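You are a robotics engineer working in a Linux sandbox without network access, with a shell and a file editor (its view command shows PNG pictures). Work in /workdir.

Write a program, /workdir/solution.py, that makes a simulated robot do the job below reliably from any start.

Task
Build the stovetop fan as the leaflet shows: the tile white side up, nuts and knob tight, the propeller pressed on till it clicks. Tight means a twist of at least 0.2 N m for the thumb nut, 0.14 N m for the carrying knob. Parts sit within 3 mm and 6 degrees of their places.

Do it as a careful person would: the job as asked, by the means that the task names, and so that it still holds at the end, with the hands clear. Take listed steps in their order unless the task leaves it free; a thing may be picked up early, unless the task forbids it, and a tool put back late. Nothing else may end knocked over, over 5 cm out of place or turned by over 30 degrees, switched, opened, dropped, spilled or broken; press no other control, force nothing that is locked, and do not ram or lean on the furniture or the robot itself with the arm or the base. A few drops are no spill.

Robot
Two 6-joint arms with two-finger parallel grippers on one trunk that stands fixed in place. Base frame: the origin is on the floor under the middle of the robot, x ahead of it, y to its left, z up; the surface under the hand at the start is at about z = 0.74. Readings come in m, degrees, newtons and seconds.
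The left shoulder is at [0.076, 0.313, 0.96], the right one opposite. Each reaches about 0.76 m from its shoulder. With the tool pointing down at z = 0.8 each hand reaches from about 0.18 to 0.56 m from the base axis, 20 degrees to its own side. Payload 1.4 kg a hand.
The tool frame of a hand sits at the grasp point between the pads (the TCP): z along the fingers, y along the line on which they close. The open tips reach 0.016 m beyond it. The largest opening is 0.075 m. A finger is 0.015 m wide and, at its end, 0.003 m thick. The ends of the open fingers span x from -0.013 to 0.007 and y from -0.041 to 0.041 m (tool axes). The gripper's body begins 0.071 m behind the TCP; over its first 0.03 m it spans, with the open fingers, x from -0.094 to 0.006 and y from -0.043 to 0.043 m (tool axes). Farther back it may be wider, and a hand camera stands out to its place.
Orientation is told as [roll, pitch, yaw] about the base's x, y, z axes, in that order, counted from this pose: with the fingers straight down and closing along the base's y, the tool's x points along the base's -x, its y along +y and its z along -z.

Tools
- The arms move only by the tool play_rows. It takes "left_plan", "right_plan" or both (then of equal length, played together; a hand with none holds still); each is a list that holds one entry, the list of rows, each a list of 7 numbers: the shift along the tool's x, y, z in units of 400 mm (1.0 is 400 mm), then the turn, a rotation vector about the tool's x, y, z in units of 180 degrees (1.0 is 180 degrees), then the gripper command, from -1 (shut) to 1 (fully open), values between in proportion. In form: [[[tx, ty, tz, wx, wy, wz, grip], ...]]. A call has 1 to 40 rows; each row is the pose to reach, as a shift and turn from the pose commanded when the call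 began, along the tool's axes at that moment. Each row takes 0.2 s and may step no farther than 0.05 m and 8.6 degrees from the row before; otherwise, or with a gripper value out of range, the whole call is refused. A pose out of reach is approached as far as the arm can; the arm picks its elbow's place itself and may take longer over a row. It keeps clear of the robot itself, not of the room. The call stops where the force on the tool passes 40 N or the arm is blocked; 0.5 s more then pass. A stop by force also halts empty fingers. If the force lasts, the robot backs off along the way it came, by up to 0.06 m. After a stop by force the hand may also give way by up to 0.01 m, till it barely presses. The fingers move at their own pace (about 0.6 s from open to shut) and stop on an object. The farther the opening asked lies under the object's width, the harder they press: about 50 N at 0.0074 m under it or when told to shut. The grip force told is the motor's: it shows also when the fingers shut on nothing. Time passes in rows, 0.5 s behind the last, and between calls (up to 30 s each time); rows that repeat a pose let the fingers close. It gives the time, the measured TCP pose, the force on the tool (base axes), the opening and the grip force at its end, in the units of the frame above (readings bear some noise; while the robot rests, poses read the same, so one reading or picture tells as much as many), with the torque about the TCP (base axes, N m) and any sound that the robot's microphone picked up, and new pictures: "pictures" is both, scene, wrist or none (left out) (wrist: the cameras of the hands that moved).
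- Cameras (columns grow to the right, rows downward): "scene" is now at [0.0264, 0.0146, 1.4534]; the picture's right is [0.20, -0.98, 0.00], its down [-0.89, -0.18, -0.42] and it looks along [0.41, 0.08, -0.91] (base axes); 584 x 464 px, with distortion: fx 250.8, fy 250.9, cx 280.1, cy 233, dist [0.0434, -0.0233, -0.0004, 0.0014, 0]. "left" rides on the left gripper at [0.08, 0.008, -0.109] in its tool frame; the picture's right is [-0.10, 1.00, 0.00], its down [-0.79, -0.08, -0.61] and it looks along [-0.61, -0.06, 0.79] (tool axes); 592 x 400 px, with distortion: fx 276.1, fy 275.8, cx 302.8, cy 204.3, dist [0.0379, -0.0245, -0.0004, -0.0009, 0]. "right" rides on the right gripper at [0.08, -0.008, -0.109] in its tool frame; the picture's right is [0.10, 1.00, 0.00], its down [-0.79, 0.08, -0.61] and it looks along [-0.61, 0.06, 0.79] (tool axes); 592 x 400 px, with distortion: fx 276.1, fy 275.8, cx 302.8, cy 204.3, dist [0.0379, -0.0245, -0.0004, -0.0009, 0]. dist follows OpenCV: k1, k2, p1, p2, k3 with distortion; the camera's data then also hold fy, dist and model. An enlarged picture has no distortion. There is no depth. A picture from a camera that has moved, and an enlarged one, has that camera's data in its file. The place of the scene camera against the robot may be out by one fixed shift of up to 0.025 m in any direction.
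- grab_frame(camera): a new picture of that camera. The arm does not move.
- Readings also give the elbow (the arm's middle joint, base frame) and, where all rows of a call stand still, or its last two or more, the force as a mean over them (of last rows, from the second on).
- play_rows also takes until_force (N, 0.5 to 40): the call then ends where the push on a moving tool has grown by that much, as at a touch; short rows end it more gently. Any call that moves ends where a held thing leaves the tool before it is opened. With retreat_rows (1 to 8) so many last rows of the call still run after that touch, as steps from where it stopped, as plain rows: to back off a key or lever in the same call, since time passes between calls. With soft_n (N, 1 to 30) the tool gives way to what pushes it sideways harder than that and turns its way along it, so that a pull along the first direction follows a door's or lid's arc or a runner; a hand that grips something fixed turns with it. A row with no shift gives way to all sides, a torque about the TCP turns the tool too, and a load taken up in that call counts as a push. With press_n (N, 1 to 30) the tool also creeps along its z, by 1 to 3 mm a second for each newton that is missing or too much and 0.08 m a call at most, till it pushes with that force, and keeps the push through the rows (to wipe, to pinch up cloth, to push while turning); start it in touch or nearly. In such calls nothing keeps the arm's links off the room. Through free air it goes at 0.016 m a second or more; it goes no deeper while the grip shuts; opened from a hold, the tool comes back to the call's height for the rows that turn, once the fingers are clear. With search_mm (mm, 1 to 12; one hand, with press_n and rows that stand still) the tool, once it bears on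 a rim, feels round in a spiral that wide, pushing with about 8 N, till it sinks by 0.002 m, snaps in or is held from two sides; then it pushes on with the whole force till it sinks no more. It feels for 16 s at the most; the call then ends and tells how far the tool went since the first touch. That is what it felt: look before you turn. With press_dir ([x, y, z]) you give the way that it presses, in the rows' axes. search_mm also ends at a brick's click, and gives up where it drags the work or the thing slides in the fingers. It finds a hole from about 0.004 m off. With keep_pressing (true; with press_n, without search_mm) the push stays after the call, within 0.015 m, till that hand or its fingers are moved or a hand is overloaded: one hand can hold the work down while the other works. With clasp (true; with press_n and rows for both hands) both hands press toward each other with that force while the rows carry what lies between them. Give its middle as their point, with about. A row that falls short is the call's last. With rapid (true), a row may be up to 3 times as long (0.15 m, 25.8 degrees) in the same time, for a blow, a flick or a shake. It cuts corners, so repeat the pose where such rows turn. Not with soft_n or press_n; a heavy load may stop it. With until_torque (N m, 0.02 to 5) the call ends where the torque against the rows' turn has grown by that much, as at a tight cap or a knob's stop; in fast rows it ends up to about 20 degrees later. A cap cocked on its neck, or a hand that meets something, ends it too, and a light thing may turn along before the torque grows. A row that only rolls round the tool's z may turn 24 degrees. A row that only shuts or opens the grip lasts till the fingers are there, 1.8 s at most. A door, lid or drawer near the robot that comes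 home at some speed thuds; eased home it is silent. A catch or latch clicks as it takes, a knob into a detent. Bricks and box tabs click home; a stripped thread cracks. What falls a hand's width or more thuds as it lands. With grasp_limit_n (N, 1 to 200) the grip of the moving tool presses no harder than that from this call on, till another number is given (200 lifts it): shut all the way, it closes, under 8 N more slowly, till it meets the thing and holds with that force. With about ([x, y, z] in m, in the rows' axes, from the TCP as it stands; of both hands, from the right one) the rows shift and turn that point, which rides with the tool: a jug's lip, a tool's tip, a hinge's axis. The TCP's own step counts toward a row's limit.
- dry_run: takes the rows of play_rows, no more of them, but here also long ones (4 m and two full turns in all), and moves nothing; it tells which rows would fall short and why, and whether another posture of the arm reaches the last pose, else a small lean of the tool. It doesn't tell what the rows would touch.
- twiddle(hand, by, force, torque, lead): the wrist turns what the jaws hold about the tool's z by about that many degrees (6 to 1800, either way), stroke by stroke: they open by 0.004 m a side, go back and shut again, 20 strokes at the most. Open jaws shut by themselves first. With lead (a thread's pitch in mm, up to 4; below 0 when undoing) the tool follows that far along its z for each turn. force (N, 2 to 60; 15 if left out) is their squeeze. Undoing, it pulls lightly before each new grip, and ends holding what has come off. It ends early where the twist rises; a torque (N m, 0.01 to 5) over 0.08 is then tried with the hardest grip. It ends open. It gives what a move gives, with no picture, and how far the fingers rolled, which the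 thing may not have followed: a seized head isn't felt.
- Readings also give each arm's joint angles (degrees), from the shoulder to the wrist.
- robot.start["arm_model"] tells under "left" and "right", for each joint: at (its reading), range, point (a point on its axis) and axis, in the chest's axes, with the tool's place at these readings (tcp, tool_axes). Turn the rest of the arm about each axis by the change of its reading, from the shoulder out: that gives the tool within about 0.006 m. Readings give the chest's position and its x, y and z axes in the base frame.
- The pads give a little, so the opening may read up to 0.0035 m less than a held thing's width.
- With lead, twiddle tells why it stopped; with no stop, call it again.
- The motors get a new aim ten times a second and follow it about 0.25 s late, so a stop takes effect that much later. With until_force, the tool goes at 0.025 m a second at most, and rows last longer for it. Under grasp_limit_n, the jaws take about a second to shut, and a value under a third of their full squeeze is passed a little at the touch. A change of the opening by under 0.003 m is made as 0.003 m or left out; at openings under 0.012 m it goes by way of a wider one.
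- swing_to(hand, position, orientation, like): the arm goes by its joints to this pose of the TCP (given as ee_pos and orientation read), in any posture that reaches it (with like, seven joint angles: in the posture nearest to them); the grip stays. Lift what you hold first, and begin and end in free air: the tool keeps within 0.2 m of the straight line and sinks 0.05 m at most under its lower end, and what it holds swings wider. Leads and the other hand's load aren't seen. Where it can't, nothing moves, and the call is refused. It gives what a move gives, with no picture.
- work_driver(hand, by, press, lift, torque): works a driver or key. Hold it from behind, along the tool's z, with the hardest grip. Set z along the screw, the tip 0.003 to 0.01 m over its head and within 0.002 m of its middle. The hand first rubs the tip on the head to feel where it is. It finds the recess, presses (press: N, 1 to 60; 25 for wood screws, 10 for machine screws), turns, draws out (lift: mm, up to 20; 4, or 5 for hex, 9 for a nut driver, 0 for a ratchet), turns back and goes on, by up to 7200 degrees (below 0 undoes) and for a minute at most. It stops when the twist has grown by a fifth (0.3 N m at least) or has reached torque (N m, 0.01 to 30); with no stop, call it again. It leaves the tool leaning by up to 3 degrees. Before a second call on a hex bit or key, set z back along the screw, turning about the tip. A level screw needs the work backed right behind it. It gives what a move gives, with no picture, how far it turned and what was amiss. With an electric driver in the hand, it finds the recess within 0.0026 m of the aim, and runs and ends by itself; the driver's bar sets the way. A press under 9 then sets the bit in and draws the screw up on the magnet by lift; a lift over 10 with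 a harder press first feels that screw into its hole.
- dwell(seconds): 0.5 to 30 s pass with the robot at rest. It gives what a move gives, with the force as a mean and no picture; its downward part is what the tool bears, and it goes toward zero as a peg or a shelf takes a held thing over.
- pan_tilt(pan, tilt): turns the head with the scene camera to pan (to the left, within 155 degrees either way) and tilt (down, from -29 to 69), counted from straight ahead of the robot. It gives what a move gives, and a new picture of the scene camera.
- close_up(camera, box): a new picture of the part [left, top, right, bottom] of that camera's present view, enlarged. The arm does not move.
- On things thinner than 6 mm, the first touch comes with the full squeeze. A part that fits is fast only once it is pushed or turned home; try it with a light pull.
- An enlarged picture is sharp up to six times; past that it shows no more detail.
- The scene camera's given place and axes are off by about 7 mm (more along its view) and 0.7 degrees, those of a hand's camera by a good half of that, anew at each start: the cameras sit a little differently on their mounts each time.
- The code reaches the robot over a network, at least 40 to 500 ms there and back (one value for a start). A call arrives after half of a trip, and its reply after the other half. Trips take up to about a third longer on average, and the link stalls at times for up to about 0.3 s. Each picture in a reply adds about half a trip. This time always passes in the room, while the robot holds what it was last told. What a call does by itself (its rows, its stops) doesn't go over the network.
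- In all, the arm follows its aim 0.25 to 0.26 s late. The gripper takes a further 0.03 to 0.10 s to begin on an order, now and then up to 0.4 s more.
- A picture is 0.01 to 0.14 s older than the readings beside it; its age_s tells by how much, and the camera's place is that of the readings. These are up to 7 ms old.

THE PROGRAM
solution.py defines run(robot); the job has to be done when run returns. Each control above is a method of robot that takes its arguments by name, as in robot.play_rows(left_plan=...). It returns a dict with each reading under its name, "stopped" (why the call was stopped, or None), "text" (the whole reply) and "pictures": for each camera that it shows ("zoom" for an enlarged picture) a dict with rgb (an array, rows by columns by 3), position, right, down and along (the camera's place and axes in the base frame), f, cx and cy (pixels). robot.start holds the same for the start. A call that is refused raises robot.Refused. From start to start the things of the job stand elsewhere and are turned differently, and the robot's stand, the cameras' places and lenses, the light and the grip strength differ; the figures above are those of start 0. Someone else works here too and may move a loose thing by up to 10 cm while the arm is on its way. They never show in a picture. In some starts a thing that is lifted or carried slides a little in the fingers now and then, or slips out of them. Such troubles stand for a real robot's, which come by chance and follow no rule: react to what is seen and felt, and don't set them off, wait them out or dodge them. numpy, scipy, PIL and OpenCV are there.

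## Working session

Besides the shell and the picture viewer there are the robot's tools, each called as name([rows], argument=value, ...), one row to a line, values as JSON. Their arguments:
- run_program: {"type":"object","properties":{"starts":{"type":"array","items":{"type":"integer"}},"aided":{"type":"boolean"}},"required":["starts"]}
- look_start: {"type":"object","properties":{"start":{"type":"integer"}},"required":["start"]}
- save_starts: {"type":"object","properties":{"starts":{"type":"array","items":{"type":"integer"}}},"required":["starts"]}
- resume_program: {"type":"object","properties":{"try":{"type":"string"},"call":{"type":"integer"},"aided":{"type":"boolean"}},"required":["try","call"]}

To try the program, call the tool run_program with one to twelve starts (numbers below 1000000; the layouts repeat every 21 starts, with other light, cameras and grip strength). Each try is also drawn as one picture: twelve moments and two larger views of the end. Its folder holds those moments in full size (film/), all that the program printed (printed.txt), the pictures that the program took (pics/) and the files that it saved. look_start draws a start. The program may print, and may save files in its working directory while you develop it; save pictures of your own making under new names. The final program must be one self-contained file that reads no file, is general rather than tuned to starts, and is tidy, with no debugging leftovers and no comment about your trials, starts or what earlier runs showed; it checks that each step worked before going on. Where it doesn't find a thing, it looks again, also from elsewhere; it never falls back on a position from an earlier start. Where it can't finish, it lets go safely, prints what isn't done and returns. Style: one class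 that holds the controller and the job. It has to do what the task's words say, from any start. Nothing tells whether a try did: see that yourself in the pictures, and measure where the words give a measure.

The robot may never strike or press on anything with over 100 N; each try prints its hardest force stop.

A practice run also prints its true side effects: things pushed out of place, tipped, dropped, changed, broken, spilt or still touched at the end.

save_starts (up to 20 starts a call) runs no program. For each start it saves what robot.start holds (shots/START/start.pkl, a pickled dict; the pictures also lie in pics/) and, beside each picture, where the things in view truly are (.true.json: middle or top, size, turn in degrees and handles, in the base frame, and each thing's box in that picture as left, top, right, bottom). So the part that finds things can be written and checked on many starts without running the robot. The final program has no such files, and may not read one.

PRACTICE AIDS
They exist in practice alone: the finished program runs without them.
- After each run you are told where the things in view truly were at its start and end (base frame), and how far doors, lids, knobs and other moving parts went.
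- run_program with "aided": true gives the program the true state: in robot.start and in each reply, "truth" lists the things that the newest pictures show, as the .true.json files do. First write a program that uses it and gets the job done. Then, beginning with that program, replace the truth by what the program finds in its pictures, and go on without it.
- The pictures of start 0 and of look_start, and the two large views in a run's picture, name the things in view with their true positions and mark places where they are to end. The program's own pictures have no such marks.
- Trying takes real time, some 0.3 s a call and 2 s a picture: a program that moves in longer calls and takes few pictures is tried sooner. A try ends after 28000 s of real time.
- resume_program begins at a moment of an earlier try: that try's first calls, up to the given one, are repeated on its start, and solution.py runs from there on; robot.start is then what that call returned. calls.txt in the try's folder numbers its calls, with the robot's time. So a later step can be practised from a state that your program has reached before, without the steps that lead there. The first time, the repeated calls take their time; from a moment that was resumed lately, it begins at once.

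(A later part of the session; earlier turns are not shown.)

```bash
cd /workdir && cat src/k_motion.py src/l_looking.py
```

```text
SEEN = .45    # the share of a part's edges that must be found
SITE = standing(345, 20, -45)    # the fan is built here, facing the right arm
ABEAM = standing(345, 20, 5)    # and turned between the arms for the propeller
SPOTS = np.array([(x, y) for x in range(260, 541, 40) for y in range(-480, 481, 40)
                  if 270 < np.hypot(x - 60, abs(y) - 300) < 545], float)    # where parts may be put down
DOUBTS = np.r_[np.tile([1.5, 1.5, 1.5, 2.5, 2.5, 4], 2), 15, 15, 15, .5, .5, .5]
FAN_ROOM = moved(union(solid(rectangle(-85, 85, -97, 60), 0, 115), solid(square(45), 0, 210)), SITE)["solids"]
THREAD, PITCH = 6.0, 1.0    # how far over its seat a nut or the knob meets the thread, and how far a turn takes it
SWEEP_STEP = 5
RESISTING = .21    # N m: above the twist that the wrist reads on a free thread
PRESS = 12.0    # N: what keeps the fan from turning on the table
TILTS = (0, 10, 20, 30, 35, 40, 45, 50, 55, 60, 70)


def descent(sweep):
    """How far one stroke along these poses takes a part down its thread."""
    return SWEEP_STEP * (len(sweep) - 1) / 360 * PITCH


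class Setback(Exception):
    """A move or a look did not work out."""


class FanBuilder:
    """Holds the controller and the job."""

    def __init__(self, robot):
        self.robot = robot
        self.random = np.random.default_rng(0)
        self.arms = {side: SimpleNamespace(side=side, offsets=np.zeros(6), opening=OPEN, load=None, looks=1,
                                           sag=np.zeros(6), moves=np.full(6, 2), strain=np.zeros(6)) for side in SIDES}
        self.front, self.rear = self.arms["right"], self.arms["left"]
        self.note(robot.start)
        self.cameras = {name: make_picture(raw) for name, raw in robot.start["pictures"].items()}
        for side, arm in self.arms.items():
            arm.aim = arm.q
            arm.mount = arm.told_mount = inv(arm.read) @ self.cameras[side]["pose"]
        self.head_error, self.head_doubt = np.eye(4), 20
        self.head = SimpleNamespace(side="scene")
        self.views, self.places, self.seats, self.viewers = [], [], {}, []
        self.parts = [SimpleNamespace(name=name, kind=kind, shape=kind.shape, pose=None, hand=None, fitted=False,
                                      height=THREAD, twist=0)
                      for name, kind in KINDS.items() for _ in range(2 if name in ("spacer", "nut") else 1)]
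        self.foot, _, self.block, *_ = self.parts
        self.clutter, self.ground = [np.array([[0, 0, 1, -TABLE - 120]])], None

    # ------------------------------------------------------------ moving

    def call(self, tool, **arguments):
        reply = getattr(self.robot, tool)(**arguments)
        self.note(reply)
        return reply

    def note(self, reply):
        for side, arm in self.arms.items():
            if side + "_ee_pos" in reply:
                arm.read = read_pose(reply, side)
                arm.q = inverse(side, arm.read)
                arm.width = reply[side + "_width"] * 1000
                arm.force, arm.torque = np.array(reply[side + "_ft_force"]), np.array(reply[side + "_wrist_torque"])

    def tool(self, arm, q=None):
        """Where the tool truly is at these joint readings."""
        q = arm.q if q is None else q
        return forward(arm.side, q + arm.offsets)

    def joints(self, arm, pose):
        """The joint readings at which the tool is truly at this pose."""
        return inverse(arm.side, pose) - arm.offsets

    def rows(self, arm, aims, openings):
        back = inv(forward(arm.side, arm.aim))
        return [[*map(float, to_twist(back @ forward(arm.side, aim)) / np.repeat([400, 180], 3)), opening / OPEN * 2 - 1]
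                for aim, opening in zip(aims, openings)]

    def send(self, arm, aims, openings=None, **options):
        """Commands these joint angles, one set a row. Gives the reason if the arm was stopped."""
        openings = [arm.opening] * len(aims) if openings is None else openings
        for k in range(0, len(aims), 40):
            plan = {arm.side + "_plan": [self.rows(arm, aims[k:k + 40], openings[k:k + 40])]}
            reply = self.call("play_rows", **plan, **options)
            arm.aim, arm.opening = aims[k:k + 40][-1], openings[k:k + 40][-1]
            if any("out of reach" in name for name in reply):
                self.anchor(arm)
                return "out of reach"
            if reply["stopped"]:
                arm.aim = arm.q
                return reply["stopped"]
        return None

    def insist(self, arm, aims, openings=None):
        reason = self.send(arm, aims, openings)
        if reason:
            raise Setback(f"the {arm.side} arm was stopped: {reason}")

    def lead(self, arm, path, pace, last=None, aim=None):
        """The aims that take the joints along a path in spite of their friction and sag."""
        def steps(a, b, share):
            twist = to_twist(inv(forward(arm.side, a)) @ forward(arm.side, b))
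            size = max(np.linalg.norm(twist[:3]) / 40, np.linalg.norm(twist[3:]) / 7, np.abs(b - a).max() / 6)
            return int(size / share) + 1

        last, aims = (arm.q, [arm.aim]) if last is None else (last, [aim])
        for q in path:
            ahead = play(q) * np.sign(q - last) * (np.abs(q - last) > .02) - arm.sag + arm.strain
            for aim in within_limits(np.linspace(last, q, steps(last, q, pace) + 1)[1:] + ahead):
                aims += list(np.linspace(aims[-1], aim, steps(aims[-1], aim, 1) + 1)[1:])
            last = q
        return aims[1:]

    def follow(self, arm, path, pace=.7, free=True):
        """Moves along a path of joint angles. What a move in free air ends off tells the sag."""
        start, before, aims = arm.q, [arm.q, *path][-2], self.lead(arm, path, pace)
        self.insist(arm, aims + [aims[-1]] * 2 + [within_limits(path[-1] - arm.sag + arm.strain)])
        if free and joint_margin(path[-1]) > 2 and path[-1][2] > 55:
            telling = (np.abs(path[-1] - before) > .2) | (np.abs(path[-1] - start) < .02)
            arm.moves = np.minimum(arm.moves, 1 if np.abs(path[-1] - start).max() > 25 else 2) + telling
            arm.sag = np.clip(arm.sag + (arm.q - path[-1]) * telling / np.maximum(arm.moves, 1), -3.5, 3.5)

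    def line(self, arm, start, goal):
        twist = to_twist(inv(start) @ goal)
        count = int(max(np.linalg.norm(twist[:3]) / 15, np.linalg.norm(twist[3:]) / 8)) + 1
        return [self.joints(arm, blend(start, goal, (k + 1) / count)) for k in range(count)]

    def slide(self, arm, goal, pace=.4, free=True):
        """Moves the tool along a straight line."""
        self.follow(arm, self.line(arm, self.tool(arm), goal), pace, free)

    def nudge(self, arm, goal, point, weights, free=True, movable=1):
        """A small correction with those joints that do more good than their scatter does harm. The
        weights tell how much shifts and turns at that point of the tool matter, in the base's axes."""
        now = self.tool(arm) @ shift(*point)
        axes = weights @ np.kron(np.eye(2), now[:3, :3])
        error = axes @ to_twist(inv(now) @ goal @ shift(*point))
        effect = axes @ jacobian(arm.side, arm.q + arm.offsets, point) * movable
        choices = []
        for used in list(map(np.array, itertools.product((False, True), repeat=6)))[1:]:
            step = np.linalg.lstsq(effect * used, error, rcond=None)[0] * used
            choices.append((np.sum((error - effect @ step) ** 2) + np.sum((effect * used * SCATTER) ** 2), step))
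        self.follow(arm, [arm.q + min(choices, key=lambda choice: choice[0])[1]], .4, free)

    def bear(self, arm, force, point):
        """From its next move on, the arm aims beyond its path so as to push with that force at a point of its tool."""
        levers = jacobian(arm.side, arm.q + arm.offsets, point)[:3].T * 180 / np.pi / 1000
        arm.strain = levers @ (force @ self.tool(arm)[:3, :3]) / STIFFNESS

    def grip(self, arm, opening):
        self.send(arm, [arm.aim], [opening])

    def ease(self, arm):
        """Takes the strain off the arm."""
        arm.strain = np.zeros(6)
        self.send(arm, self.lead(arm, [arm.q], 1))

    def let_go(self, arm, opening):
        self.ease(arm)
        self.grip(arm, opening)

    def obstacles(self, without=(), margin=0, more=()):
        """The table and, grown by the margin, what stands on it."""
        solids = [*TRUNK["solids"], *self.clutter, *more]
        for part in self.parts:
            if part.pose is not None and part.hand is None and not any(part is other for other in without):
                solids += [planes @ inv(part.pose) for planes in part.shape["solids"]]
        return pack([TABLE_TOP] + [planes - [0, 0, 0, margin] for planes in solids])

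    def other(self, arm):
        return self.rear if arm is self.front else self.front

    def balls(self, arm):
        balls = gripper_balls(max(arm.width, arm.opening))
        return balls if arm.load is None else np.r_[balls, part_balls(arm.load.shape, arm.load.in_hand)]

    def room(self, arm):
        """A function that tells how much room the arm would have at given joint angles."""
        other, balls, obstacles = self.other(arm), self.balls(arm), self.obstacles()
        others = arm_balls(other.side, other.q + other.offsets, self.balls(other))

        def room_at(q):
            placed = arm_balls(arm.side, q + arm.offsets, balls)
            return min(clearance(placed, obstacles), gap(placed, others) - 45)

        return room_at

    def route(self, arm, start, goal):
        """Joint angles by way of which the arm gets from start to goal without touching anything."""
        room = self.room(arm)
        ends = [(end, room(end) - 2) for end in (start, goal)]

        def is_free(path, spare):
            for a, b in zip(path, path[1:]):
                for q in np.linspace(a, b, int(np.abs(b - a).max() / 2.5) + 2):
                    if room(q) < min(spare, *(least + spare / 50 * np.abs(q - end).max() for end, least in ends)):
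                        return False
            return True

        for attempt in range(400):
            vias = []
            for end in (start, goal):
                up, back = self.random.random(2) * min(250, 6 * attempt) * (.3 if attempt % 3 == 2 else 1)
                tool = forward(arm.side, end)
                inward = unit((shoulder(arm.side) - tool[:3, 3]) * [1, 1, 0])
                aside = self.random.normal(0, np.clip(attempt - 30, 0, 50), 3)
                vias.append(within_limits(inverse(arm.side, shift(*Z * up + inward * back / 2 + aside) @ tool)))
            if attempt > 60 and attempt % 2:
                vias.insert(1, within_limits(np.mean(vias, 0) + self.random.normal(0, 20, 6)))
            if is_free([start, *vias, goal], np.interp(attempt, (80, 300), (22, 3))):
                return [*vias, goal] if attempt else [goal]
        raise Setback(f"the {arm.side} arm finds no free way")

    def travel(self, arm, goal):
        self.follow(arm, self.route(arm, arm.q, self.joints(arm, goal)), .5 if arm.load else .8)

    def anchor(self, arm):
        """In free air: commands the present pose anew, so that the command is known again."""
        pose = forward(arm.side, arm.q)
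        orientation = Rotation.from_matrix((pose @ DOWN)[:3, :3]).as_euler("xyz", degrees=True)
        arm.aim = arm.q
        try:
            self.call("swing_to", hand=arm.side, position=list(pose[:3, 3] / 1000), orientation=list(orientation))
        except self.robot.Refused:
            pass

    def park(self, arm):
        sign = SIDES[arm.side]
        goal = shift(170, 490 * sign, 950) @ pointing(60 * sign, 10)
        if np.abs(self.joints(arm, goal) - arm.q).max() > 8:
            self.travel(arm, goal)
    # ------------------------------------------------------------ looking

    def camera(self, name):
        """That camera's whole view as it is now, without a new picture."""
        if name == "scene":
            return dict(self.cameras[name], pose=self.cameras[name]["pose"] @ self.head_error)
        return dict(self.cameras[name], pose=self.tool(self.arms[name]) @ self.arms[name].mount)

    def zoom(self, name, points, margin):
        """An enlarged picture of these points and of a margin round them."""
        view = self.camera(name)
        pixels, depth = project(view, points)
        size, spare = view["size"], (margin * view["f"] / depth)[:, None]
        low, high = np.clip((pixels - spare).min(0), 0, size), np.clip((pixels + spare).max(0), 0, size)
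        half = size * np.clip(np.max((high - low) / size), 1 / 6, .98) / 2
        middle = np.clip((low + high) / 2, half, size - half)
        reply = self.call("close_up", camera=name, box=[int(v) for v in (*(middle - half), *(middle + half))])
        picture = make_picture(reply["pictures"]["zoom"])
        if name in self.arms:    # the camera's given pose tells the joint angles with less noise than the readings
            arm = self.arms[name]
            arm.looks += 1
            arm.told_mount = blend(arm.told_mount, inv(arm.read) @ picture["pose"], 1 / min(arm.looks, 12))
            arm.q = inverse(name, picture["pose"] @ inv(arm.told_mount))
        return dict(picture, pose=self.camera(name)["pose"])

    def blockers(self, without=()):
        """The solids that may hide something."""
        solids = TRUNK["solids"][:1]
        for arm in self.arms.values():
            solids += moved(gripper_shape(arm.width), self.tool(arm))["solids"][:-1]
        for part in self.parts:
            if part.pose is not None and not any(part is other for other in without):
                pose = part.pose if part.hand is None else self.tool(part.hand) @ part.in_hand
                solids += [planes @ inv(pose) for planes in part.shape["solids"]]
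        return solids

    def find_mount(self, arm):
        """Finds where the hand's camera truly sits from the outline of the fingers."""
        for azimuth in (0, -30, 30):
            self.travel(arm, shift(200, 300 * SIDES[arm.side], 950) @ pointing(azimuth, 10))
            self.grip(arm, 50)
            outline, tool = finger_outline(arm.width), self.tool(arm)
            picture = self.zoom(arm.side, apply(tool, outline["point"]), 10)
            guesses = [tool @ shift(*arm.mount[:3, 2] * depth) for depth in range(-18, 19, 6)]
            pose, quality = search_pose(outline, guesses, [picture], leeway([8, 8, 8, .15, .15, .15]), reach=12)
            if quality > .6:
                arm.mount = inv(pose) @ picture["pose"]
                return
        raise Setback(f"the {arm.side} camera does not show the fingers")

    def viewpoint(self, arm, point, swing, tilt, nearest):
        """A free pose from which the hand's camera looks at the point, or None."""
        room, azimuth = self.room(arm), heading(point - shoulder(arm.side)) + swing
        for distance, more in itertools.product(np.arange(nearest, 420, 30), (0, 10, 20, 30)):
            pose = shift(*point) @ pointing(azimuth, tilt + more) @ shift(*-apply(arm.mount, [0, 0, distance]))
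            q = self.joints(arm, pose)
            if joint_margin(q) > 2 and room(q) > 30:
                return pose
        return None

    def survey(self):
        """Parks the arms and finds the parts and the leaflet with the scene camera."""
        for arm in self.arms.values():
            self.park(arm)
        corners = [[[x + dx, y + dy, TABLE] for dx in (0, 340) for dy in (0, 320)]
                   for x in (200, 540) for y in range(-640, 640, 320)]
        chart = table_map([self.zoom("scene", np.array(points), 8) for points in corners])
        ground = cv2.fillConvexPoly(np.zeros(chart.shape[:2], np.uint8), largest_patch(chart[..., 0] < .1), 1)
        sheet = largest_patch((chart[..., 0] > .12) & (chart[..., 2] > .2) & (ground > 0))
        self.clutter = []
        if cv2.contourArea(sheet) > 100 ** 2:
            cv2.fillConvexPoly(ground, sheet, 0)
            self.clutter = leaflet_solids(MAP_CORNER - sheet[:, ::-1])
        self.ground = cv2.erode(ground, np.ones((9, 9)))
        before = [part.pose for part in self.parts]
        for part in self.parts:
            part.pose = part.pose if part.fitted else None
        for part in self.parts:
            if not part.fitted or part is self.foot and not self.sight(part, "scene", 8):
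                part.pose = self.spot(part, "scene", chart)
        for part in self.parts:    # what does not show now may be hidden where it last was
            found = [other.pose[:2, 3] for other in self.parts if other.pose is not None and other.name == part.name]
            for pose, other in zip(before, self.parts):
                if part.pose is None and pose is not None and other.name == part.name:
                    part.pose = pose if all(np.linalg.norm(pose[:2, 3] - spot) > 15 for spot in found) else None

    def search(self, part):
        """Looks for a part with the hands' cameras, over one stretch of the table after another."""
        for arm in self.arms.values():
            self.park(self.other(arm))
            for x, y in ((420, 60), (620, 130), (620, 380), (380, 330)):
                point = np.array([x, y * SIDES[arm.side], TABLE])
                tool = self.viewpoint(arm, point, 0, 10, 330)
                if tool is not None:
                    self.travel(arm, tool)
                    part.pose = self.spot(part, arm.side, table_map([self.zoom(arm.side, point[None], 400)]))
                    if part.pose is not None:
                        return
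        raise Setback(f"the {part.name} is not to be seen")

    def spot(self, part, name, chart):
        """Tries the likeliest patches of that camera's map for the part: gives its pose, or None."""
        kind, eye, best = part.kind, self.camera(name)["pose"][:3, 3], (.42 if name == "scene" else .55, None)
        taken = np.zeros_like(self.ground)
        for other in self.parts:
            if other is not part and other.pose is not None:
                cv2.fillConvexPoly(taken, cv2.convexHull(map_pixels(apply(other.pose, other.shape["point"]), eye)), 1)
        allowed = self.ground > cv2.dilate(taken, np.ones((7, 7)))
        for point, _ in colour_spots(chart, allowed, kind.colour, kind.spread, kind.size, 4):
            point = eye + (point - eye) * (TABLE + kind.middle[2] - eye[2]) / (point[2] - eye[2])
            picture = self.zoom(name, point[None], kind.size + 20)
            guesses = [shift(*point) @ turn(Z, yaw) @ shift(*-kind.middle)
                       for yaw in np.arange(0, max(kind.period, 1), 8 if kind.size > 50 else 12)]
            pose, quality = search_pose(part.shape, guesses, [picture], leeway([50, 50, self.head_doubt, .5, .5, 10]),
                                        self.blockers([part]), reach=8 + kind.size / 4, tries=8, level=TABLE)
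            best = max(best, (quality, pose), key=lambda fit: fit[0])
            if quality > .66:
                break
        return best[1]

    def sight(self, part, name, reach, stiffness=None):
        """Looks at a standing part and notes its pose. Gives the picture if the part showed in it."""
        picture = self.zoom(name, apply(part.pose, part.shape["point"]), reach + 3)
        stiffness = leeway([30, 30, 2.5, .7, .7, 10 if part.kind.period else .01]) if stiffness is None else stiffness
        yaws = np.linspace(-1, 1, 2 * int(reach / 8) + 1) * reach / 3 if part.kind.period and reach >= 8 else [0]
        guesses = [part.pose @ turn(Z, yaw) for yaw in yaws]
        pose, quality = search_pose(part.shape, guesses, [picture], stiffness, self.blockers([part]), reach, 5,
                                    part.pose[2, 3])
        if quality < SEEN:
            return None
        part.pose = pose
        return picture

    def approach(self, part, arm, reach):
        """Looks at the part that the hand is about to take; if it is not there, it counts as lost."""
        picture = self.sight(part, arm.side, reach)
        if picture is None:
            part.pose = None
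            raise Setback(f"the {part.name} is not where it was")
        return picture

    def find_front(self, block):
        """Only its pocket tells the block's front from its back: looks for that till it is sure."""
        arms = sorted(self.arms.values(), key=lambda arm: np.linalg.norm(block.pose[:3, 3] - shoulder(arm.side)))
        evidence = 0
        for arm, swing in itertools.product(arms, (0, -40, 40)):
            tool = self.viewpoint(arm, apply(block.pose, block.kind.middle), swing, 10, 200)
            if tool is not None and abs(evidence) < 8:
                self.park(self.other(arm))
                self.travel(arm, tool)
                picture = self.approach(block, arm, 22)
                for sign, yaw in ((1, 0), (-1, 180)):
                    evidence += sign * pocket_evidence(block.shape, block.pose @ turn(Z, yaw), picture, self.blockers([block]))
        block.pose = block.pose @ turn(Z, 180 * (evidence < 0))

    def calibrate(self):
        """Looks at the foot with all cameras, and works out by how much the joint readings and the
        scene camera's given pose are off."""
        foot, place = self.foot, len(self.places)
        free = leeway([50, 50, 50, 5, 5, 10])
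        if self.sight(foot, "scene", 15, leeway([50, 50, 50, 1, 1, 10])):
            self.views.append((place, None, self.cameras["scene"]["pose"], inv(self.camera("scene")["pose"]) @ foot.pose))
        self.places.append(foot.pose[:, :])
        self.adjust()
        for arm in self.arms.values():
            seen = 0
            for swing, tilt in ((0, 0), (-40, 0), (40, 0), (0, 25), (-30, 20), (30, 20)):
                pose = self.viewpoint(arm, apply(foot.pose, foot.kind.middle), swing, tilt, 240)
                if pose is None or seen >= (2 if place else 4):
                    continue
                self.travel(arm, pose)
                if self.sight(foot, arm.side, 12 if seen or place else 45, free):
                    self.views.append((place, arm, arm.q, inv(self.camera(arm.side)["pose"]) @ foot.pose))
                    self.adjust()
                    seen += 1
            self.park(arm)

    def adjust(self):
        """Fits the joints' offsets, the scene camera's error and the foot's places to all views."""
        def unpack(values):
            self.arms["left"].offsets, self.arms["right"].offsets = values[:6], values[6:12]
            self.head_error = from_twist(values[12:18])
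            return [standing(*place) for place in values[18:].reshape(-1, 3)]

        def misfit(values):
            places, misses = unpack(values), [values[:18] / DOUBTS]
            for place, arm, reading, seen in self.views:
                camera = reading @ self.head_error if arm is None else self.tool(arm, reading) @ arm.mount
                spread = [1.5, 1.5, 4, 1, 1, .4] if arm is None else [1, 1, 1, .35, .35, .3]
                misses.append(to_twist(inv(places[place]) @ camera @ seen) / spread)
            return np.concatenate(misses)

        guess = np.r_[np.zeros(18), np.ravel([[*pose[:2, 3], heading(pose[:3, 0])] for pose in self.places])]
        self.places = unpack(least_squares(misfit, guess, loss="soft_l1", f_scale=2).x)
        self.foot.pose, self.head_doubt = self.places[-1], 4
```

```bash
cd /workdir && cat src/n_fitting.py src/o_a_screwing.py src/o_z_pressing.py
```

```text
    # ------------------------------------------------------------ fitting parts to the fan

    def look_at_fan(self, arm, point, reach=4, margin=36):
        """Finds the fan with the hand's camera, most exactly round this point of it."""
        fan = self.foot
        pictures = [self.zoom(arm.side, apply(fan.pose, fan.shape["point"]), reach + 3),
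                    self.zoom(arm.side, apply(fan.pose, [point]), margin)]
        stiffness, blockers = leeway([20, 20, 5, 1, 1, 5]), self.blockers([fan])
        pose, quality = fit_pose(fan.shape, fan.pose, pictures, stiffness, blockers, min(reach, 4), upright(fan.pose))
        if quality < SEEN or reach > 4:
            guesses = [upright(fan.pose) @ turn(Z, yaw) for yaw in range(-9, 10, 3)]
            pose, quality = search_pose(fan.shape, guesses, pictures, stiffness, blockers, 20)
        if quality < SEEN:
            raise Setback("the fan does not show")
        fan.pose = pose
        return pictures[1]

    def watch(self, arm, seat, reach=4):
        """Looks at the fan and at the held part. Gives the part's pose as seen from its seat."""
        part = arm.load
        point = apply(inv(self.foot.pose) @ self.tool(arm) @ part.in_hand, part.kind.middle * [1, 1, 0])
        if self.viewers:
            self.inspect(arm)
            self.watch_across(arm, point, reach)
        else:
            self.inspect(arm, self.look_at_fan(arm, point, reach))
        return inv(self.foot.pose @ seat) @ self.tool(arm) @ part.in_hand

    def post(self, viewer, point, swings):
        """Sets a hand's camera where it sees the fan round this point from the side."""
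        for swing, tilt in itertools.product(swings, (30, 20, 10)):
            tool = self.viewpoint(viewer, apply(self.foot.pose, point), swing, tilt, 230)
            if tool is not None:
                self.travel(viewer, tool)
                return self.enlist(viewer, point)
        raise Setback(f"the {viewer.side} camera finds no place to watch from")

    def enlist(self, viewer, point):
        """Has that camera watch from now on; each has a pose of its own for the fan."""
        believed = self.foot.pose
        self.look_at_fan(viewer, point, 15)
        viewer.fan, self.foot.pose = self.foot.pose, believed
        self.viewers.append(viewer)

    def watch_across(self, arm, point, reach):
        """The held part hides the fan from its own hand, so other cameras look at both."""
        fan, part = self.foot, arm.load
        held, believed, pictures = self.tool(arm) @ part.in_hand, fan.pose, []
        for viewer in self.viewers:
            fan.pose = viewer.fan
            picture = self.look_at_fan(viewer, point, 2, 85 if part is self.block else 55)
            viewer.fan, fan.pose = fan.pose, believed
            pictures.append(dict(picture, pose=believed @ inv(viewer.fan) @ picture["pose"]))
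        known = (pictures, leeway([8, 8, 8, 2, 2, 2]), self.blockers([part]))
        pose, quality = fit_pose(part.shape, held, *known)
        if quality < SEEN + .1 or reach > 4:
            pose, quality = search_pose(part.shape, [held], *known, 15)
        if quality < SEEN:
            raise Setback(f"the {part.name} does not show at the fan")
        fan.pose = held @ inv(pose) @ believed

    def hand_for(self, arm, seat):
        """The tool's pose that has the held part at this place on the fan; a round part keeps its turn."""
        part, goal = arm.load, self.foot.pose @ seat
        yaw = heading((inv(goal) @ self.tool(arm) @ part.in_hand)[:3, 0])
        return goal @ turn(Z, yaw - wrap(yaw, part.kind.period or 1e-3)) @ inv(part.in_hand)

    def stroke(self, arm):
        """How the held part's underside moves for a degree of the shoulder, which alone lowers it most surely."""
        point = arm.load.in_hand[:3, 3]
        return self.tool(arm)[:3, :3] @ jacobian(arm.side, arm.q + arm.offsets, point)[:3, 1]

    def line_up(self, arm, entry, exact):
        """Brings the held part just over the entry, so that a stroke of the shoulder takes it in."""
        for attempt in range(16):
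            self.watch(arm, entry)
            slope = self.stroke(arm) / self.stroke(arm)[2]
            goal, point = shift(*slope * 4) @ self.hand_for(arm, entry), arm.load.in_hand[:3, 3]
            weights = np.diag([1, 1, .2, .5, .5, arm.load.kind.size / 100 if arm.load.kind.period else .05])
            weights[:2, 2] = -slope[:2]
            now = self.tool(arm) @ shift(*point)
            error = weights @ np.kron(np.eye(2), now[:3, :3]) @ to_twist(inv(now) @ goal @ shift(*point))
            if np.hypot(*error[:2]) < exact * (1 + attempt / 10) and np.abs(error[2:]).max() < .55 + attempt / 30:
                return
            self.nudge(arm, goal, point, weights)
        raise Setback(f"the {arm.load.name} does not come to rest over its place")

    def sink(self, arm, entry, depth):
        """Lowers the held part by the shoulder, aiming a little beyond that depth. Gives how deep it got."""
        height = (inv(self.foot.pose @ entry) @ self.tool(arm) @ arm.load.in_hand)[2, 3]
        self.follow(arm, [arm.q + np.eye(6)[1] * (height + depth + 4) / -self.stroke(arm)[2]], .1, False)
        return -self.watch(arm, entry)[2, 3]

    def descend(self, arm, entry, depth, exact):
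        """Lines the held part up over the entry and lowers it. Gives how deep it got."""
        self.slide(arm, shift(z=8) @ self.hand_for(arm, entry))
        self.line_up(arm, entry, exact)
        return self.sink(arm, entry, depth)

    def enter(self, arm, seat, rise, depth, exact):
        """Lowers the held part till it is that deep in what guides it to its seat."""
        entry = seat @ shift(z=rise)
        for aside in (0, 0, 1, -1, 0, 2, -2, 0):
            sight = inv(self.foot.pose)[:3, :3] @ self.camera(arm.side)["pose"][:3, 2]
            if self.descend(arm, shift(*unit(sight * [1, 1, 0]) * aside * 2 * exact) @ entry, depth, exact) > .6 * depth:
                return
        raise Setback(f"the {arm.load.name} does not go in")

    def lean_in(self, part, seat, rise, tilts, nook=None):
        """For a seat that fits too closely for a straight drop: the part goes in with its near edge or
        corner first, is drawn into the nook there, and drops flat when it is let go."""
        arm, half = self.bring(part, seat, rise, tilts), part.kind.width / 2
        nook = np.sign(apply(inv(self.foot.pose), shoulder(arm.side))) * [1, 1, 0] if nook is None else nook

        def cocked(off, up):
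            return seat @ shift(*nook * (half - off) + Z * up) @ turn(unit(np.cross(Z, nook)), 4.5) @ shift(*-nook * half)

        self.watch(arm, seat, 15)
        self.descend(arm, cocked(2.5, rise), rise, .9)
        for pull in range(4, 9):
            before = self.watch(arm, seat)[:3, 3] * nook
            self.slide(arm, self.hand_for(arm, cocked(-pull, -3.5)), .15, False)
            after = self.watch(arm, seat)[:3, 3] * nook
            if after[:2].min() > -.5 and np.max(after - before) < .5:
                break
        self.release(arm, part.kind.width + 10)
        self.withdraw(arm)
        return arm

    def slot_in(self, part, seat, rise, tilts):
        """For a pocket on a wall: the part slides down that wall under a light push, lower edge first."""
        arm, entry = self.bring(part, seat, rise, tilts), seat @ shift(z=rise) @ turn(X, 4)
        back = unit(apply(inv(self.foot.pose @ seat), shoulder(arm.side)) * [1, 1, 0])
        self.watch(arm, seat, 15)
        for _ in range(8):
            self.slide(arm, self.hand_for(arm, shift(*2.5 * back + 9 * Z) @ entry))
            self.line_up(arm, shift(*1.5 * back + 3 * Z) @ entry, 1.2)
            goal, point = self.tool(arm), part.in_hand[:3, 3]
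            self.bear(arm, 2.3 * self.foot.pose[:3, 1], point)
            for _ in range(6):
                self.nudge(arm, goal, point, np.diag([1, 1, .3, 1, 1, 1]), False)
                aside = self.watch(arm, entry)[0, 3]
                goal = shift(*-aside * self.foot.pose[:3, 0]) @ self.tool(arm)
                if abs(aside) < .3:
                    break
            depth = self.sink(arm, entry, 6)
            self.ease(arm)
            if depth > 4:
                return self.settle(arm, seat, 2)
        raise Setback(f"the {part.name} does not go in")

    def settle(self, arm, seat, slack):
        """Lowers the held part in its guide till it is within the slack of its seat, and lets it go."""
        for _ in range(4):
            if self.watch(arm, seat)[2, 3] < slack:
                break
            self.slide(arm, shift(z=-2) @ self.hand_for(arm, seat), .15, False)
        self.release(arm, arm.load.kind.width + 10)
        self.withdraw(arm)
        return arm

    def is_in_view(self, part, seat, eye):
        """Whether the fan leaves most of a part at this place in sight."""
        points = apply(seat, part.shape["point"][::4])
        return hidden(points, apply(inv(self.foot.pose), eye), self.foot.shape["solids"], -.5).mean() < .3

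    def bring(self, part, seat, rise, tilts, sides=SIDES):
        """Fetches the part and holds it over its seat, in a way that has room there and lets the camera see it."""
        entry = seat @ shift(z=rise + 4)
        ways = [way for way in self.ways(part, tilts, sides) if self.is_in_view(
            part, entry, (self.foot.pose @ entry @ grasp(part.kind, way) @ self.arms[way.side].mount)[:3, 3])]
        wanted = {way._replace(azimuth=(way.azimuth - yaw) % 360): yaw
                  for way in self.usable(part, self.foot.pose @ seat, ways, 6, opening=part.kind.width + 8)[::-1]
                  for yaw in range(0, 360, part.kind.period or part.kind.azimuths.step)}
        way = self.fetch(part, list(wanted))
        arm = part.hand
        self.travel(arm, self.foot.pose @ seat @ shift(z=rise + 25) @ turn(Z, wanted[way]) @ inv(part.in_hand))
        return arm

    def insert(self, part, seat, rise, tilts, sides=SIDES, slack=1):
        """Lowers the part over its studs and lets it go on its seat."""
        arm = self.bring(part, seat, rise, tilts, sides)
        if part is self.block:
            self.post(self.other(arm), apply(seat, [0, 0, rise + 14]), (0, -20, 20))
        self.watch(arm, seat, 15)
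        self.enter(arm, seat, rise, min(rise, 5), .35)
        self.settle(arm, seat, slack)
        if self.viewers:
            self.park(arm)
            arm = self.viewers.pop()
            self.foot.pose = arm.fan
        return arm

    def measure(self, arm, part, seat):
        """The pose of a part on the fan as seen from its seat, or None if it is not there. It is looked
        at from two sides; an arm, if given, is at one of them already."""
        fan, point, views = self.foot, apply(seat, part.kind.middle), []
        stands = itertools.product((arm or self.front, self.other(arm or self.front)), (0, -50, 50), (30, 10))
        for viewer, swing, tilt in [(arm, None, None)] * (arm is not None) + list(stands):
            tool = self.tool(arm) if swing is None else self.viewpoint(viewer, apply(fan.pose, point), swing, tilt, 170)
            if tool is None or not self.is_in_view(part, seat, (tool @ viewer.mount)[:3, 3]):
                continue
            eye = apply(inv(fan.pose) @ tool, viewer.mount[:3, 3])
            if any(angle_between(eye - point, view["pose"][:3, 3] - point) < 35 for view in views):
                continue
            if swing is not None:
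                if viewer is not arm:
                    self.park(self.other(viewer))
                self.travel(viewer, tool)
            picture = self.look_at_fan(viewer, point, 4 if swing is None else 15, part.kind.size / 2 + 16)
            views.append(dict(picture, pose=inv(fan.pose) @ picture["pose"]))
            if len(views) == 2:
                break
        known = (views, leeway([3, 3, 3, 3, 3, 3]), fan.shape["solids"])
        pose, quality = fit_pose(part.shape, seat, *known)
        if views and quality < SEEN + .15:
            guesses = [seat @ turn(Z, yaw) for yaw in range(0, part.kind.period % 360 or 1, 6)]
            pose, quality = max((pose, quality), search_pose(part.shape, guesses, *known, 8), key=lambda fit: fit[1])
        return inv(seat) @ pose if quality > SEEN + .05 else None

    def confirm(self, arm, part, seat):
        """Checks that the part sits in its place; gives that place, with the turn that the part has in it."""
        yaw = heading((inv(self.foot.pose @ seat) @ part.pose)[:3, 0])
        seat = seat @ turn(Z, yaw - wrap(yaw, part.kind.period if part.kind.keyed else 1e-3))
        error = self.measure(arm, part, seat)
        if error is None or not is_seated(part.kind, error):
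            raise Setback(f"the {part.name} does not sit in its place")
        return seat @ standing(*to_twist(error)[[0, 1, 5]] / 2, 0)
    # ------------------------------------------------------------ nuts and knob

    def sweep(self, arm, part, seat):
        """The tool's poses on the fan along the longest stroke in which it has room to turn the part on."""
        best = []
        for tilt in (0, 10):
            ways = [Way(arm.side, azimuth % 360, tilt) for azimuth in range(720, 0, -SWEEP_STEP)]
            efforts = dict(self.efforts(part, self.foot.pose @ seat, set(ways), 3, part.kind.width + 8))
            for easy, run in itertools.groupby(ways, lambda way: efforts.get(way, 99) - tilt < 30):
                run = list(run)
                if easy:
                    best = max(best, run[max(0, len(run) // 2 - 12):][:25], key=len)
        return [seat @ grasp(part.kind, way) for way in best]

    def twist(self, arm):
        """The torque with which the tool turns something on, the wrist's own friction included."""
        return -arm.torque @ self.tool(arm)[:3, 2]

    def gauge(self, arm, part, seat):
        """How far over its seat the part is on its stud."""
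        picture = self.look_at_fan(arm, apply(seat, part.kind.middle))
        known = ([picture], leeway([.3, .3, 3, .3, .3, .1]), self.blockers([part]))
        pose, quality = max((fit_pose(part.shape, self.foot.pose @ seat @ shift(z=part.height + more), *known, 2)
                             for more in (0, 2, -2)), key=lambda fit: fit[1])
        if quality < SEEN:
            raise Setback(f"the {part.name} does not show on its stud")
        return (inv(self.foot.pose @ seat) @ pose)[2, 3]

    def straddle(self, arm, part, tool):
        """Centres the open fingers on a part of the fan; the tool's pose is given on the fan."""
        for _ in range(4):
            self.look_at_fan(arm, apply(tool, part.kind.pad))
            goal = self.foot.pose @ tool
            if np.linalg.norm(apply(goal, part.kind.pad) - apply(self.tool(arm), part.kind.pad)) < 1.8:
                break
            self.nudge(arm, goal, part.kind.pad, np.diag([1, 1, 1, .5, .5, .2]), False)

    def run_down(self, arm, part, sweep, strokes):
        """Turns the part with so many strokes of a light grip, or till it begins to resist."""
        wide, light = part.kind.width + 8, part.width - 2
        path = [self.joints(arm, self.foot.pose @ tool) for tool in sweep]
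        for _ in range(strokes):
            back = self.lead(arm, path[::-1], 1)
            forth = self.lead(arm, path[1:], 1, path[0], back[-1])
            part.height -= descent(sweep)
            self.insist(arm, [arm.aim, *back, back[-1], back[-1], *forth],
                        [wide] * (len(back) + 2) + [light] * (len(forth) + 1))
            if self.twist(arm) > RESISTING:
                part.height = 0
                break
        self.let_go(arm, wide)

    def tighten(self, arm, part, sweep, torque):
        """One stroke in small steps, with a hard grip that also presses the fan to the table. It ends
        at the torque, or where the fingers or the fan slip."""
        self.follow(arm, [self.joints(arm, self.foot.pose @ tool) for tool in sweep[::-1]], 1, False)
        self.straddle(arm, part, sweep[0])
        self.grip(arm, 0)
        if abs(arm.width - part.kind.width) > 4:
            raise Setback(f"the fingers do not hold the {part.name}")
        tool, last, twists, turned, strained = self.tool(arm), arm.q, [0, 0], 0, 0
        axis = shift(*apply(tool, part.kind.pad))
        self.bear(arm, -PRESS * Z, part.kind.pad)
        self.insist(arm, self.lead(arm, [last] * 3, 1))
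        while turned < SWEEP_STEP * (len(sweep) - 1) and strained < 22:
            if np.mean(twists[-2:]) > torque or twists[-1] > torque + .06:
                break
            step = np.clip(25 * (torque - max(twists[-1], part.twist)), 1.5, 9)
            turned, strained = turned + step, (strained + step) * (max(twists[-2:]) > RESISTING)
            q = self.joints(arm, axis @ turn(Z, -turned) @ inv(axis) @ tool)
            self.bear(arm, -PRESS * Z, part.kind.pad)
            self.insist(arm, self.lead(arm, [q], 1, last, arm.aim))
            last = q
            twists.append(self.twist(arm))
        part.twist = max(np.convolve(twists, [.5, .5]).max(), max(twists) - .06)
        self.let_go(arm, part.kind.width + 8)

    def screw_down(self, part, seat, torque):
        """Runs a part that sits on its stud down the thread, and tightens it."""
        fan = self.foot
        arm, sweep = max(((arm, self.sweep(arm, part, seat @ shift(z=2.5))) for arm in self.arms.values()),
                         key=lambda choice: len(choice[1]))
        if len(sweep) < 5:
            raise Setback(f"there is no room to turn the {part.name}")
        self.park(self.other(arm))
        self.grip(arm, part.kind.width + 8)
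        self.travel(arm, fan.pose @ shift(z=22) @ sweep[-1])
        self.look_at_fan(arm, seat[:3, 3], 15)
        while True:
            part.height = min(part.height, self.gauge(arm, part, seat) + 1.2)
            self.slide(arm, fan.pose @ sweep[-1], free=False)
            self.look_at_fan(arm, seat[:3, 3])
            strokes = int(min(part.height - .35, 2) / descent(sweep))
            if strokes < 1:
                break
            self.run_down(arm, part, sweep, strokes)
            self.slide(arm, fan.pose @ shift(z=22) @ sweep[-1])
        for _ in range(int(3 / descent(sweep))):
            if part.twist < torque - .05:
                self.tighten(arm, part, sweep, torque)
                self.look_at_fan(arm, seat[:3, 3])
        self.slide(arm, fan.pose @ shift(z=22) @ sweep[-1])
        if part.twist < torque - .05 or self.gauge(arm, part, seat) > 2.5:
            part.twist = min(part.twist, torque - .1)
            raise Setback(f"the {part.name} does not get tight on its seat")
    # ------------------------------------------------------------ the propeller

    def shove(self, goal):
        """Slides the fan over the table to this pose, by its fins or else by its plate, unless it is about there."""
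        fan, off = self.foot, to_twist(inv(self.foot.pose) @ goal)
        if np.hypot(*off[:2]) < 35 and abs(off[5]) < 15:
            return
        part, seat = (self.block, self.seats["block"]) if "block" in self.seats else (fan, np.eye(4))
        ways = [way for way in self.ways(part, (0, 20)) if part is fan or way.azimuth % 180]
        ways = self.usable(part, goal @ seat, self.usable(part, fan.pose @ seat, ways, 2, 100), 2)
        if not ways:
            raise Setback("no hand can move the fan")
        arm, tool = self.arms[ways[0].side], seat @ grasp(part.kind, ways[0])
        self.park(self.other(arm))
        self.grip(arm, OPEN)
        self.travel(arm, fan.pose @ shift(z=50) @ tool)
        self.look_at_fan(arm, apply(tool, part.kind.pad), 15)
        self.slide(arm, fan.pose @ tool, free=False)
        self.straddle(arm, part, tool)
        self.grip(arm, 0)
        self.slide(arm, upright(goal, fan.pose[2, 3]) @ inv(upright(fan.pose)) @ self.tool(arm), .3, False)
        fan.pose = upright(self.tool(arm) @ inv(tool), fan.pose[2, 3])
        self.let_go(arm, OPEN)
        self.slide(arm, shift(z=50) @ self.tool(arm))
        self.look_at_fan(arm, apply(tool, part.kind.pad), 15)

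    def brace(self, arm, seat):
        """Grips the fins from behind, in line with this seat."""
        fan, block = self.foot, self.block
        tools = [shift(0, 18, seat[2, 3]) @ pointing(-90, tilt) @ shift(*-block.kind.pad) for tilt in (80, 70, 60)]
        tool = max(tools, key=lambda tool: min(10, joint_margin(self.joints(arm, fan.pose @ tool))))
        self.grip(arm, OPEN)
        self.travel(arm, fan.pose @ shift(y=40) @ tool)
        self.look_at_fan(arm, tool[:3, 3], 15)
        self.slide(arm, fan.pose @ tool, free=False)
        self.straddle(arm, block, tool)
        self.grip(arm, 0)
        if abs(arm.width - block.kind.width) > 5:
            raise Setback("the fingers do not hold the fins")

    def thread_on(self, arm, seat, rise):
        """Steers the held part onto its shaft, as far as it slides freely. The joints that bear no
        weight advance it most surely."""
        point, pushes = arm.load.in_hand[:3, 3], 0
        self.slide(arm, self.hand_for(arm, seat @ shift(z=rise + 7)))
        for _ in range(50):
            x, y, z = self.watch(arm, seat)[:3, 3]
            pushes += z < rise - 1.5
            if z < 3.5 or pushes > 5:
                return z
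            axes = (self.foot.pose @ seat)[:3, :3]
            weights = np.diag([1, 1, .5, .4, .4, .2]) @ np.kron(np.eye(2), axes.T)
            if np.hypot(x, y) < .9 + max(0, z - rise - 3) / 2 or pushes:
                goal = shift(*-axes @ [x, y + .5 * bool(pushes), 4]) @ self.tool(arm)
                self.nudge(arm, goal, point, weights, z > rise + 4, [1, 0, 0, bool(pushes), 1, 1])
            else:
                self.nudge(arm, self.hand_for(arm, seat @ shift(z=max(z, rise + 2.5))), point, weights)
        raise Setback(f"the {arm.load.name} does not go on its shaft")

    def squeeze(self, stances, force):
        """Both hands push toward each other along the fan's axis, from these joint angles."""
        plans = {}
        for arm, sign in ((self.front, 1), (self.rear, -1)):
            self.bear(arm, sign * force * self.foot.pose[:3, 1] - 2 * Z, [0, 0, 10])
            aim = within_limits(stances[arm.side] - arm.sag + arm.strain)
            plans[arm.side + "_plan"] = [self.rows(arm, [*np.linspace(arm.aim, aim, 9)[1:], aim, aim], [0] * 10)]
            arm.aim = aim
        reply = self.call("play_rows", **plans)
        if reply["stopped"]:
            for arm in self.arms.values():
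                arm.aim = arm.q
        return reply

    def press_on(self, part, seat):
        """One hand holds the fins, and the other presses the part on its shaft, harder and harder till it clicks."""
        fan, front, rear = self.foot, self.front, self.rear
        self.bring(part, seat, 12, (-10, -20), [front.side])
        self.post(rear, apply(seat, [0, 0, 16]), (55, 45, 35))
        self.enlist(self.head, apply(seat, [0, 0, 16]))
        self.watch(front, seat, 15)
        self.thread_on(front, seat, 11.8)
        fan.pose, self.viewers = rear.fan, []
        self.brace(rear, seat)
        stances = {side: arm.q for side, arm in self.arms.items()}
        for force in range(4, 57, 4):
            reply = self.squeeze(stances, force)
            if reply.get("heard") or reply["stopped"]:
                break
        for share in (.5, 0):
            self.squeeze(stances, force * share)
        if not reply.get("heard"):
            raise Setback(f"the {part.name} does not click")
        self.release(front, part.kind.opening)
        self.let_go(rear, OPEN)
        for arm in (front, rear):
            self.slide(arm, self.tool(arm) @ shift(z=-40))
        self.park(rear)
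        return front
```

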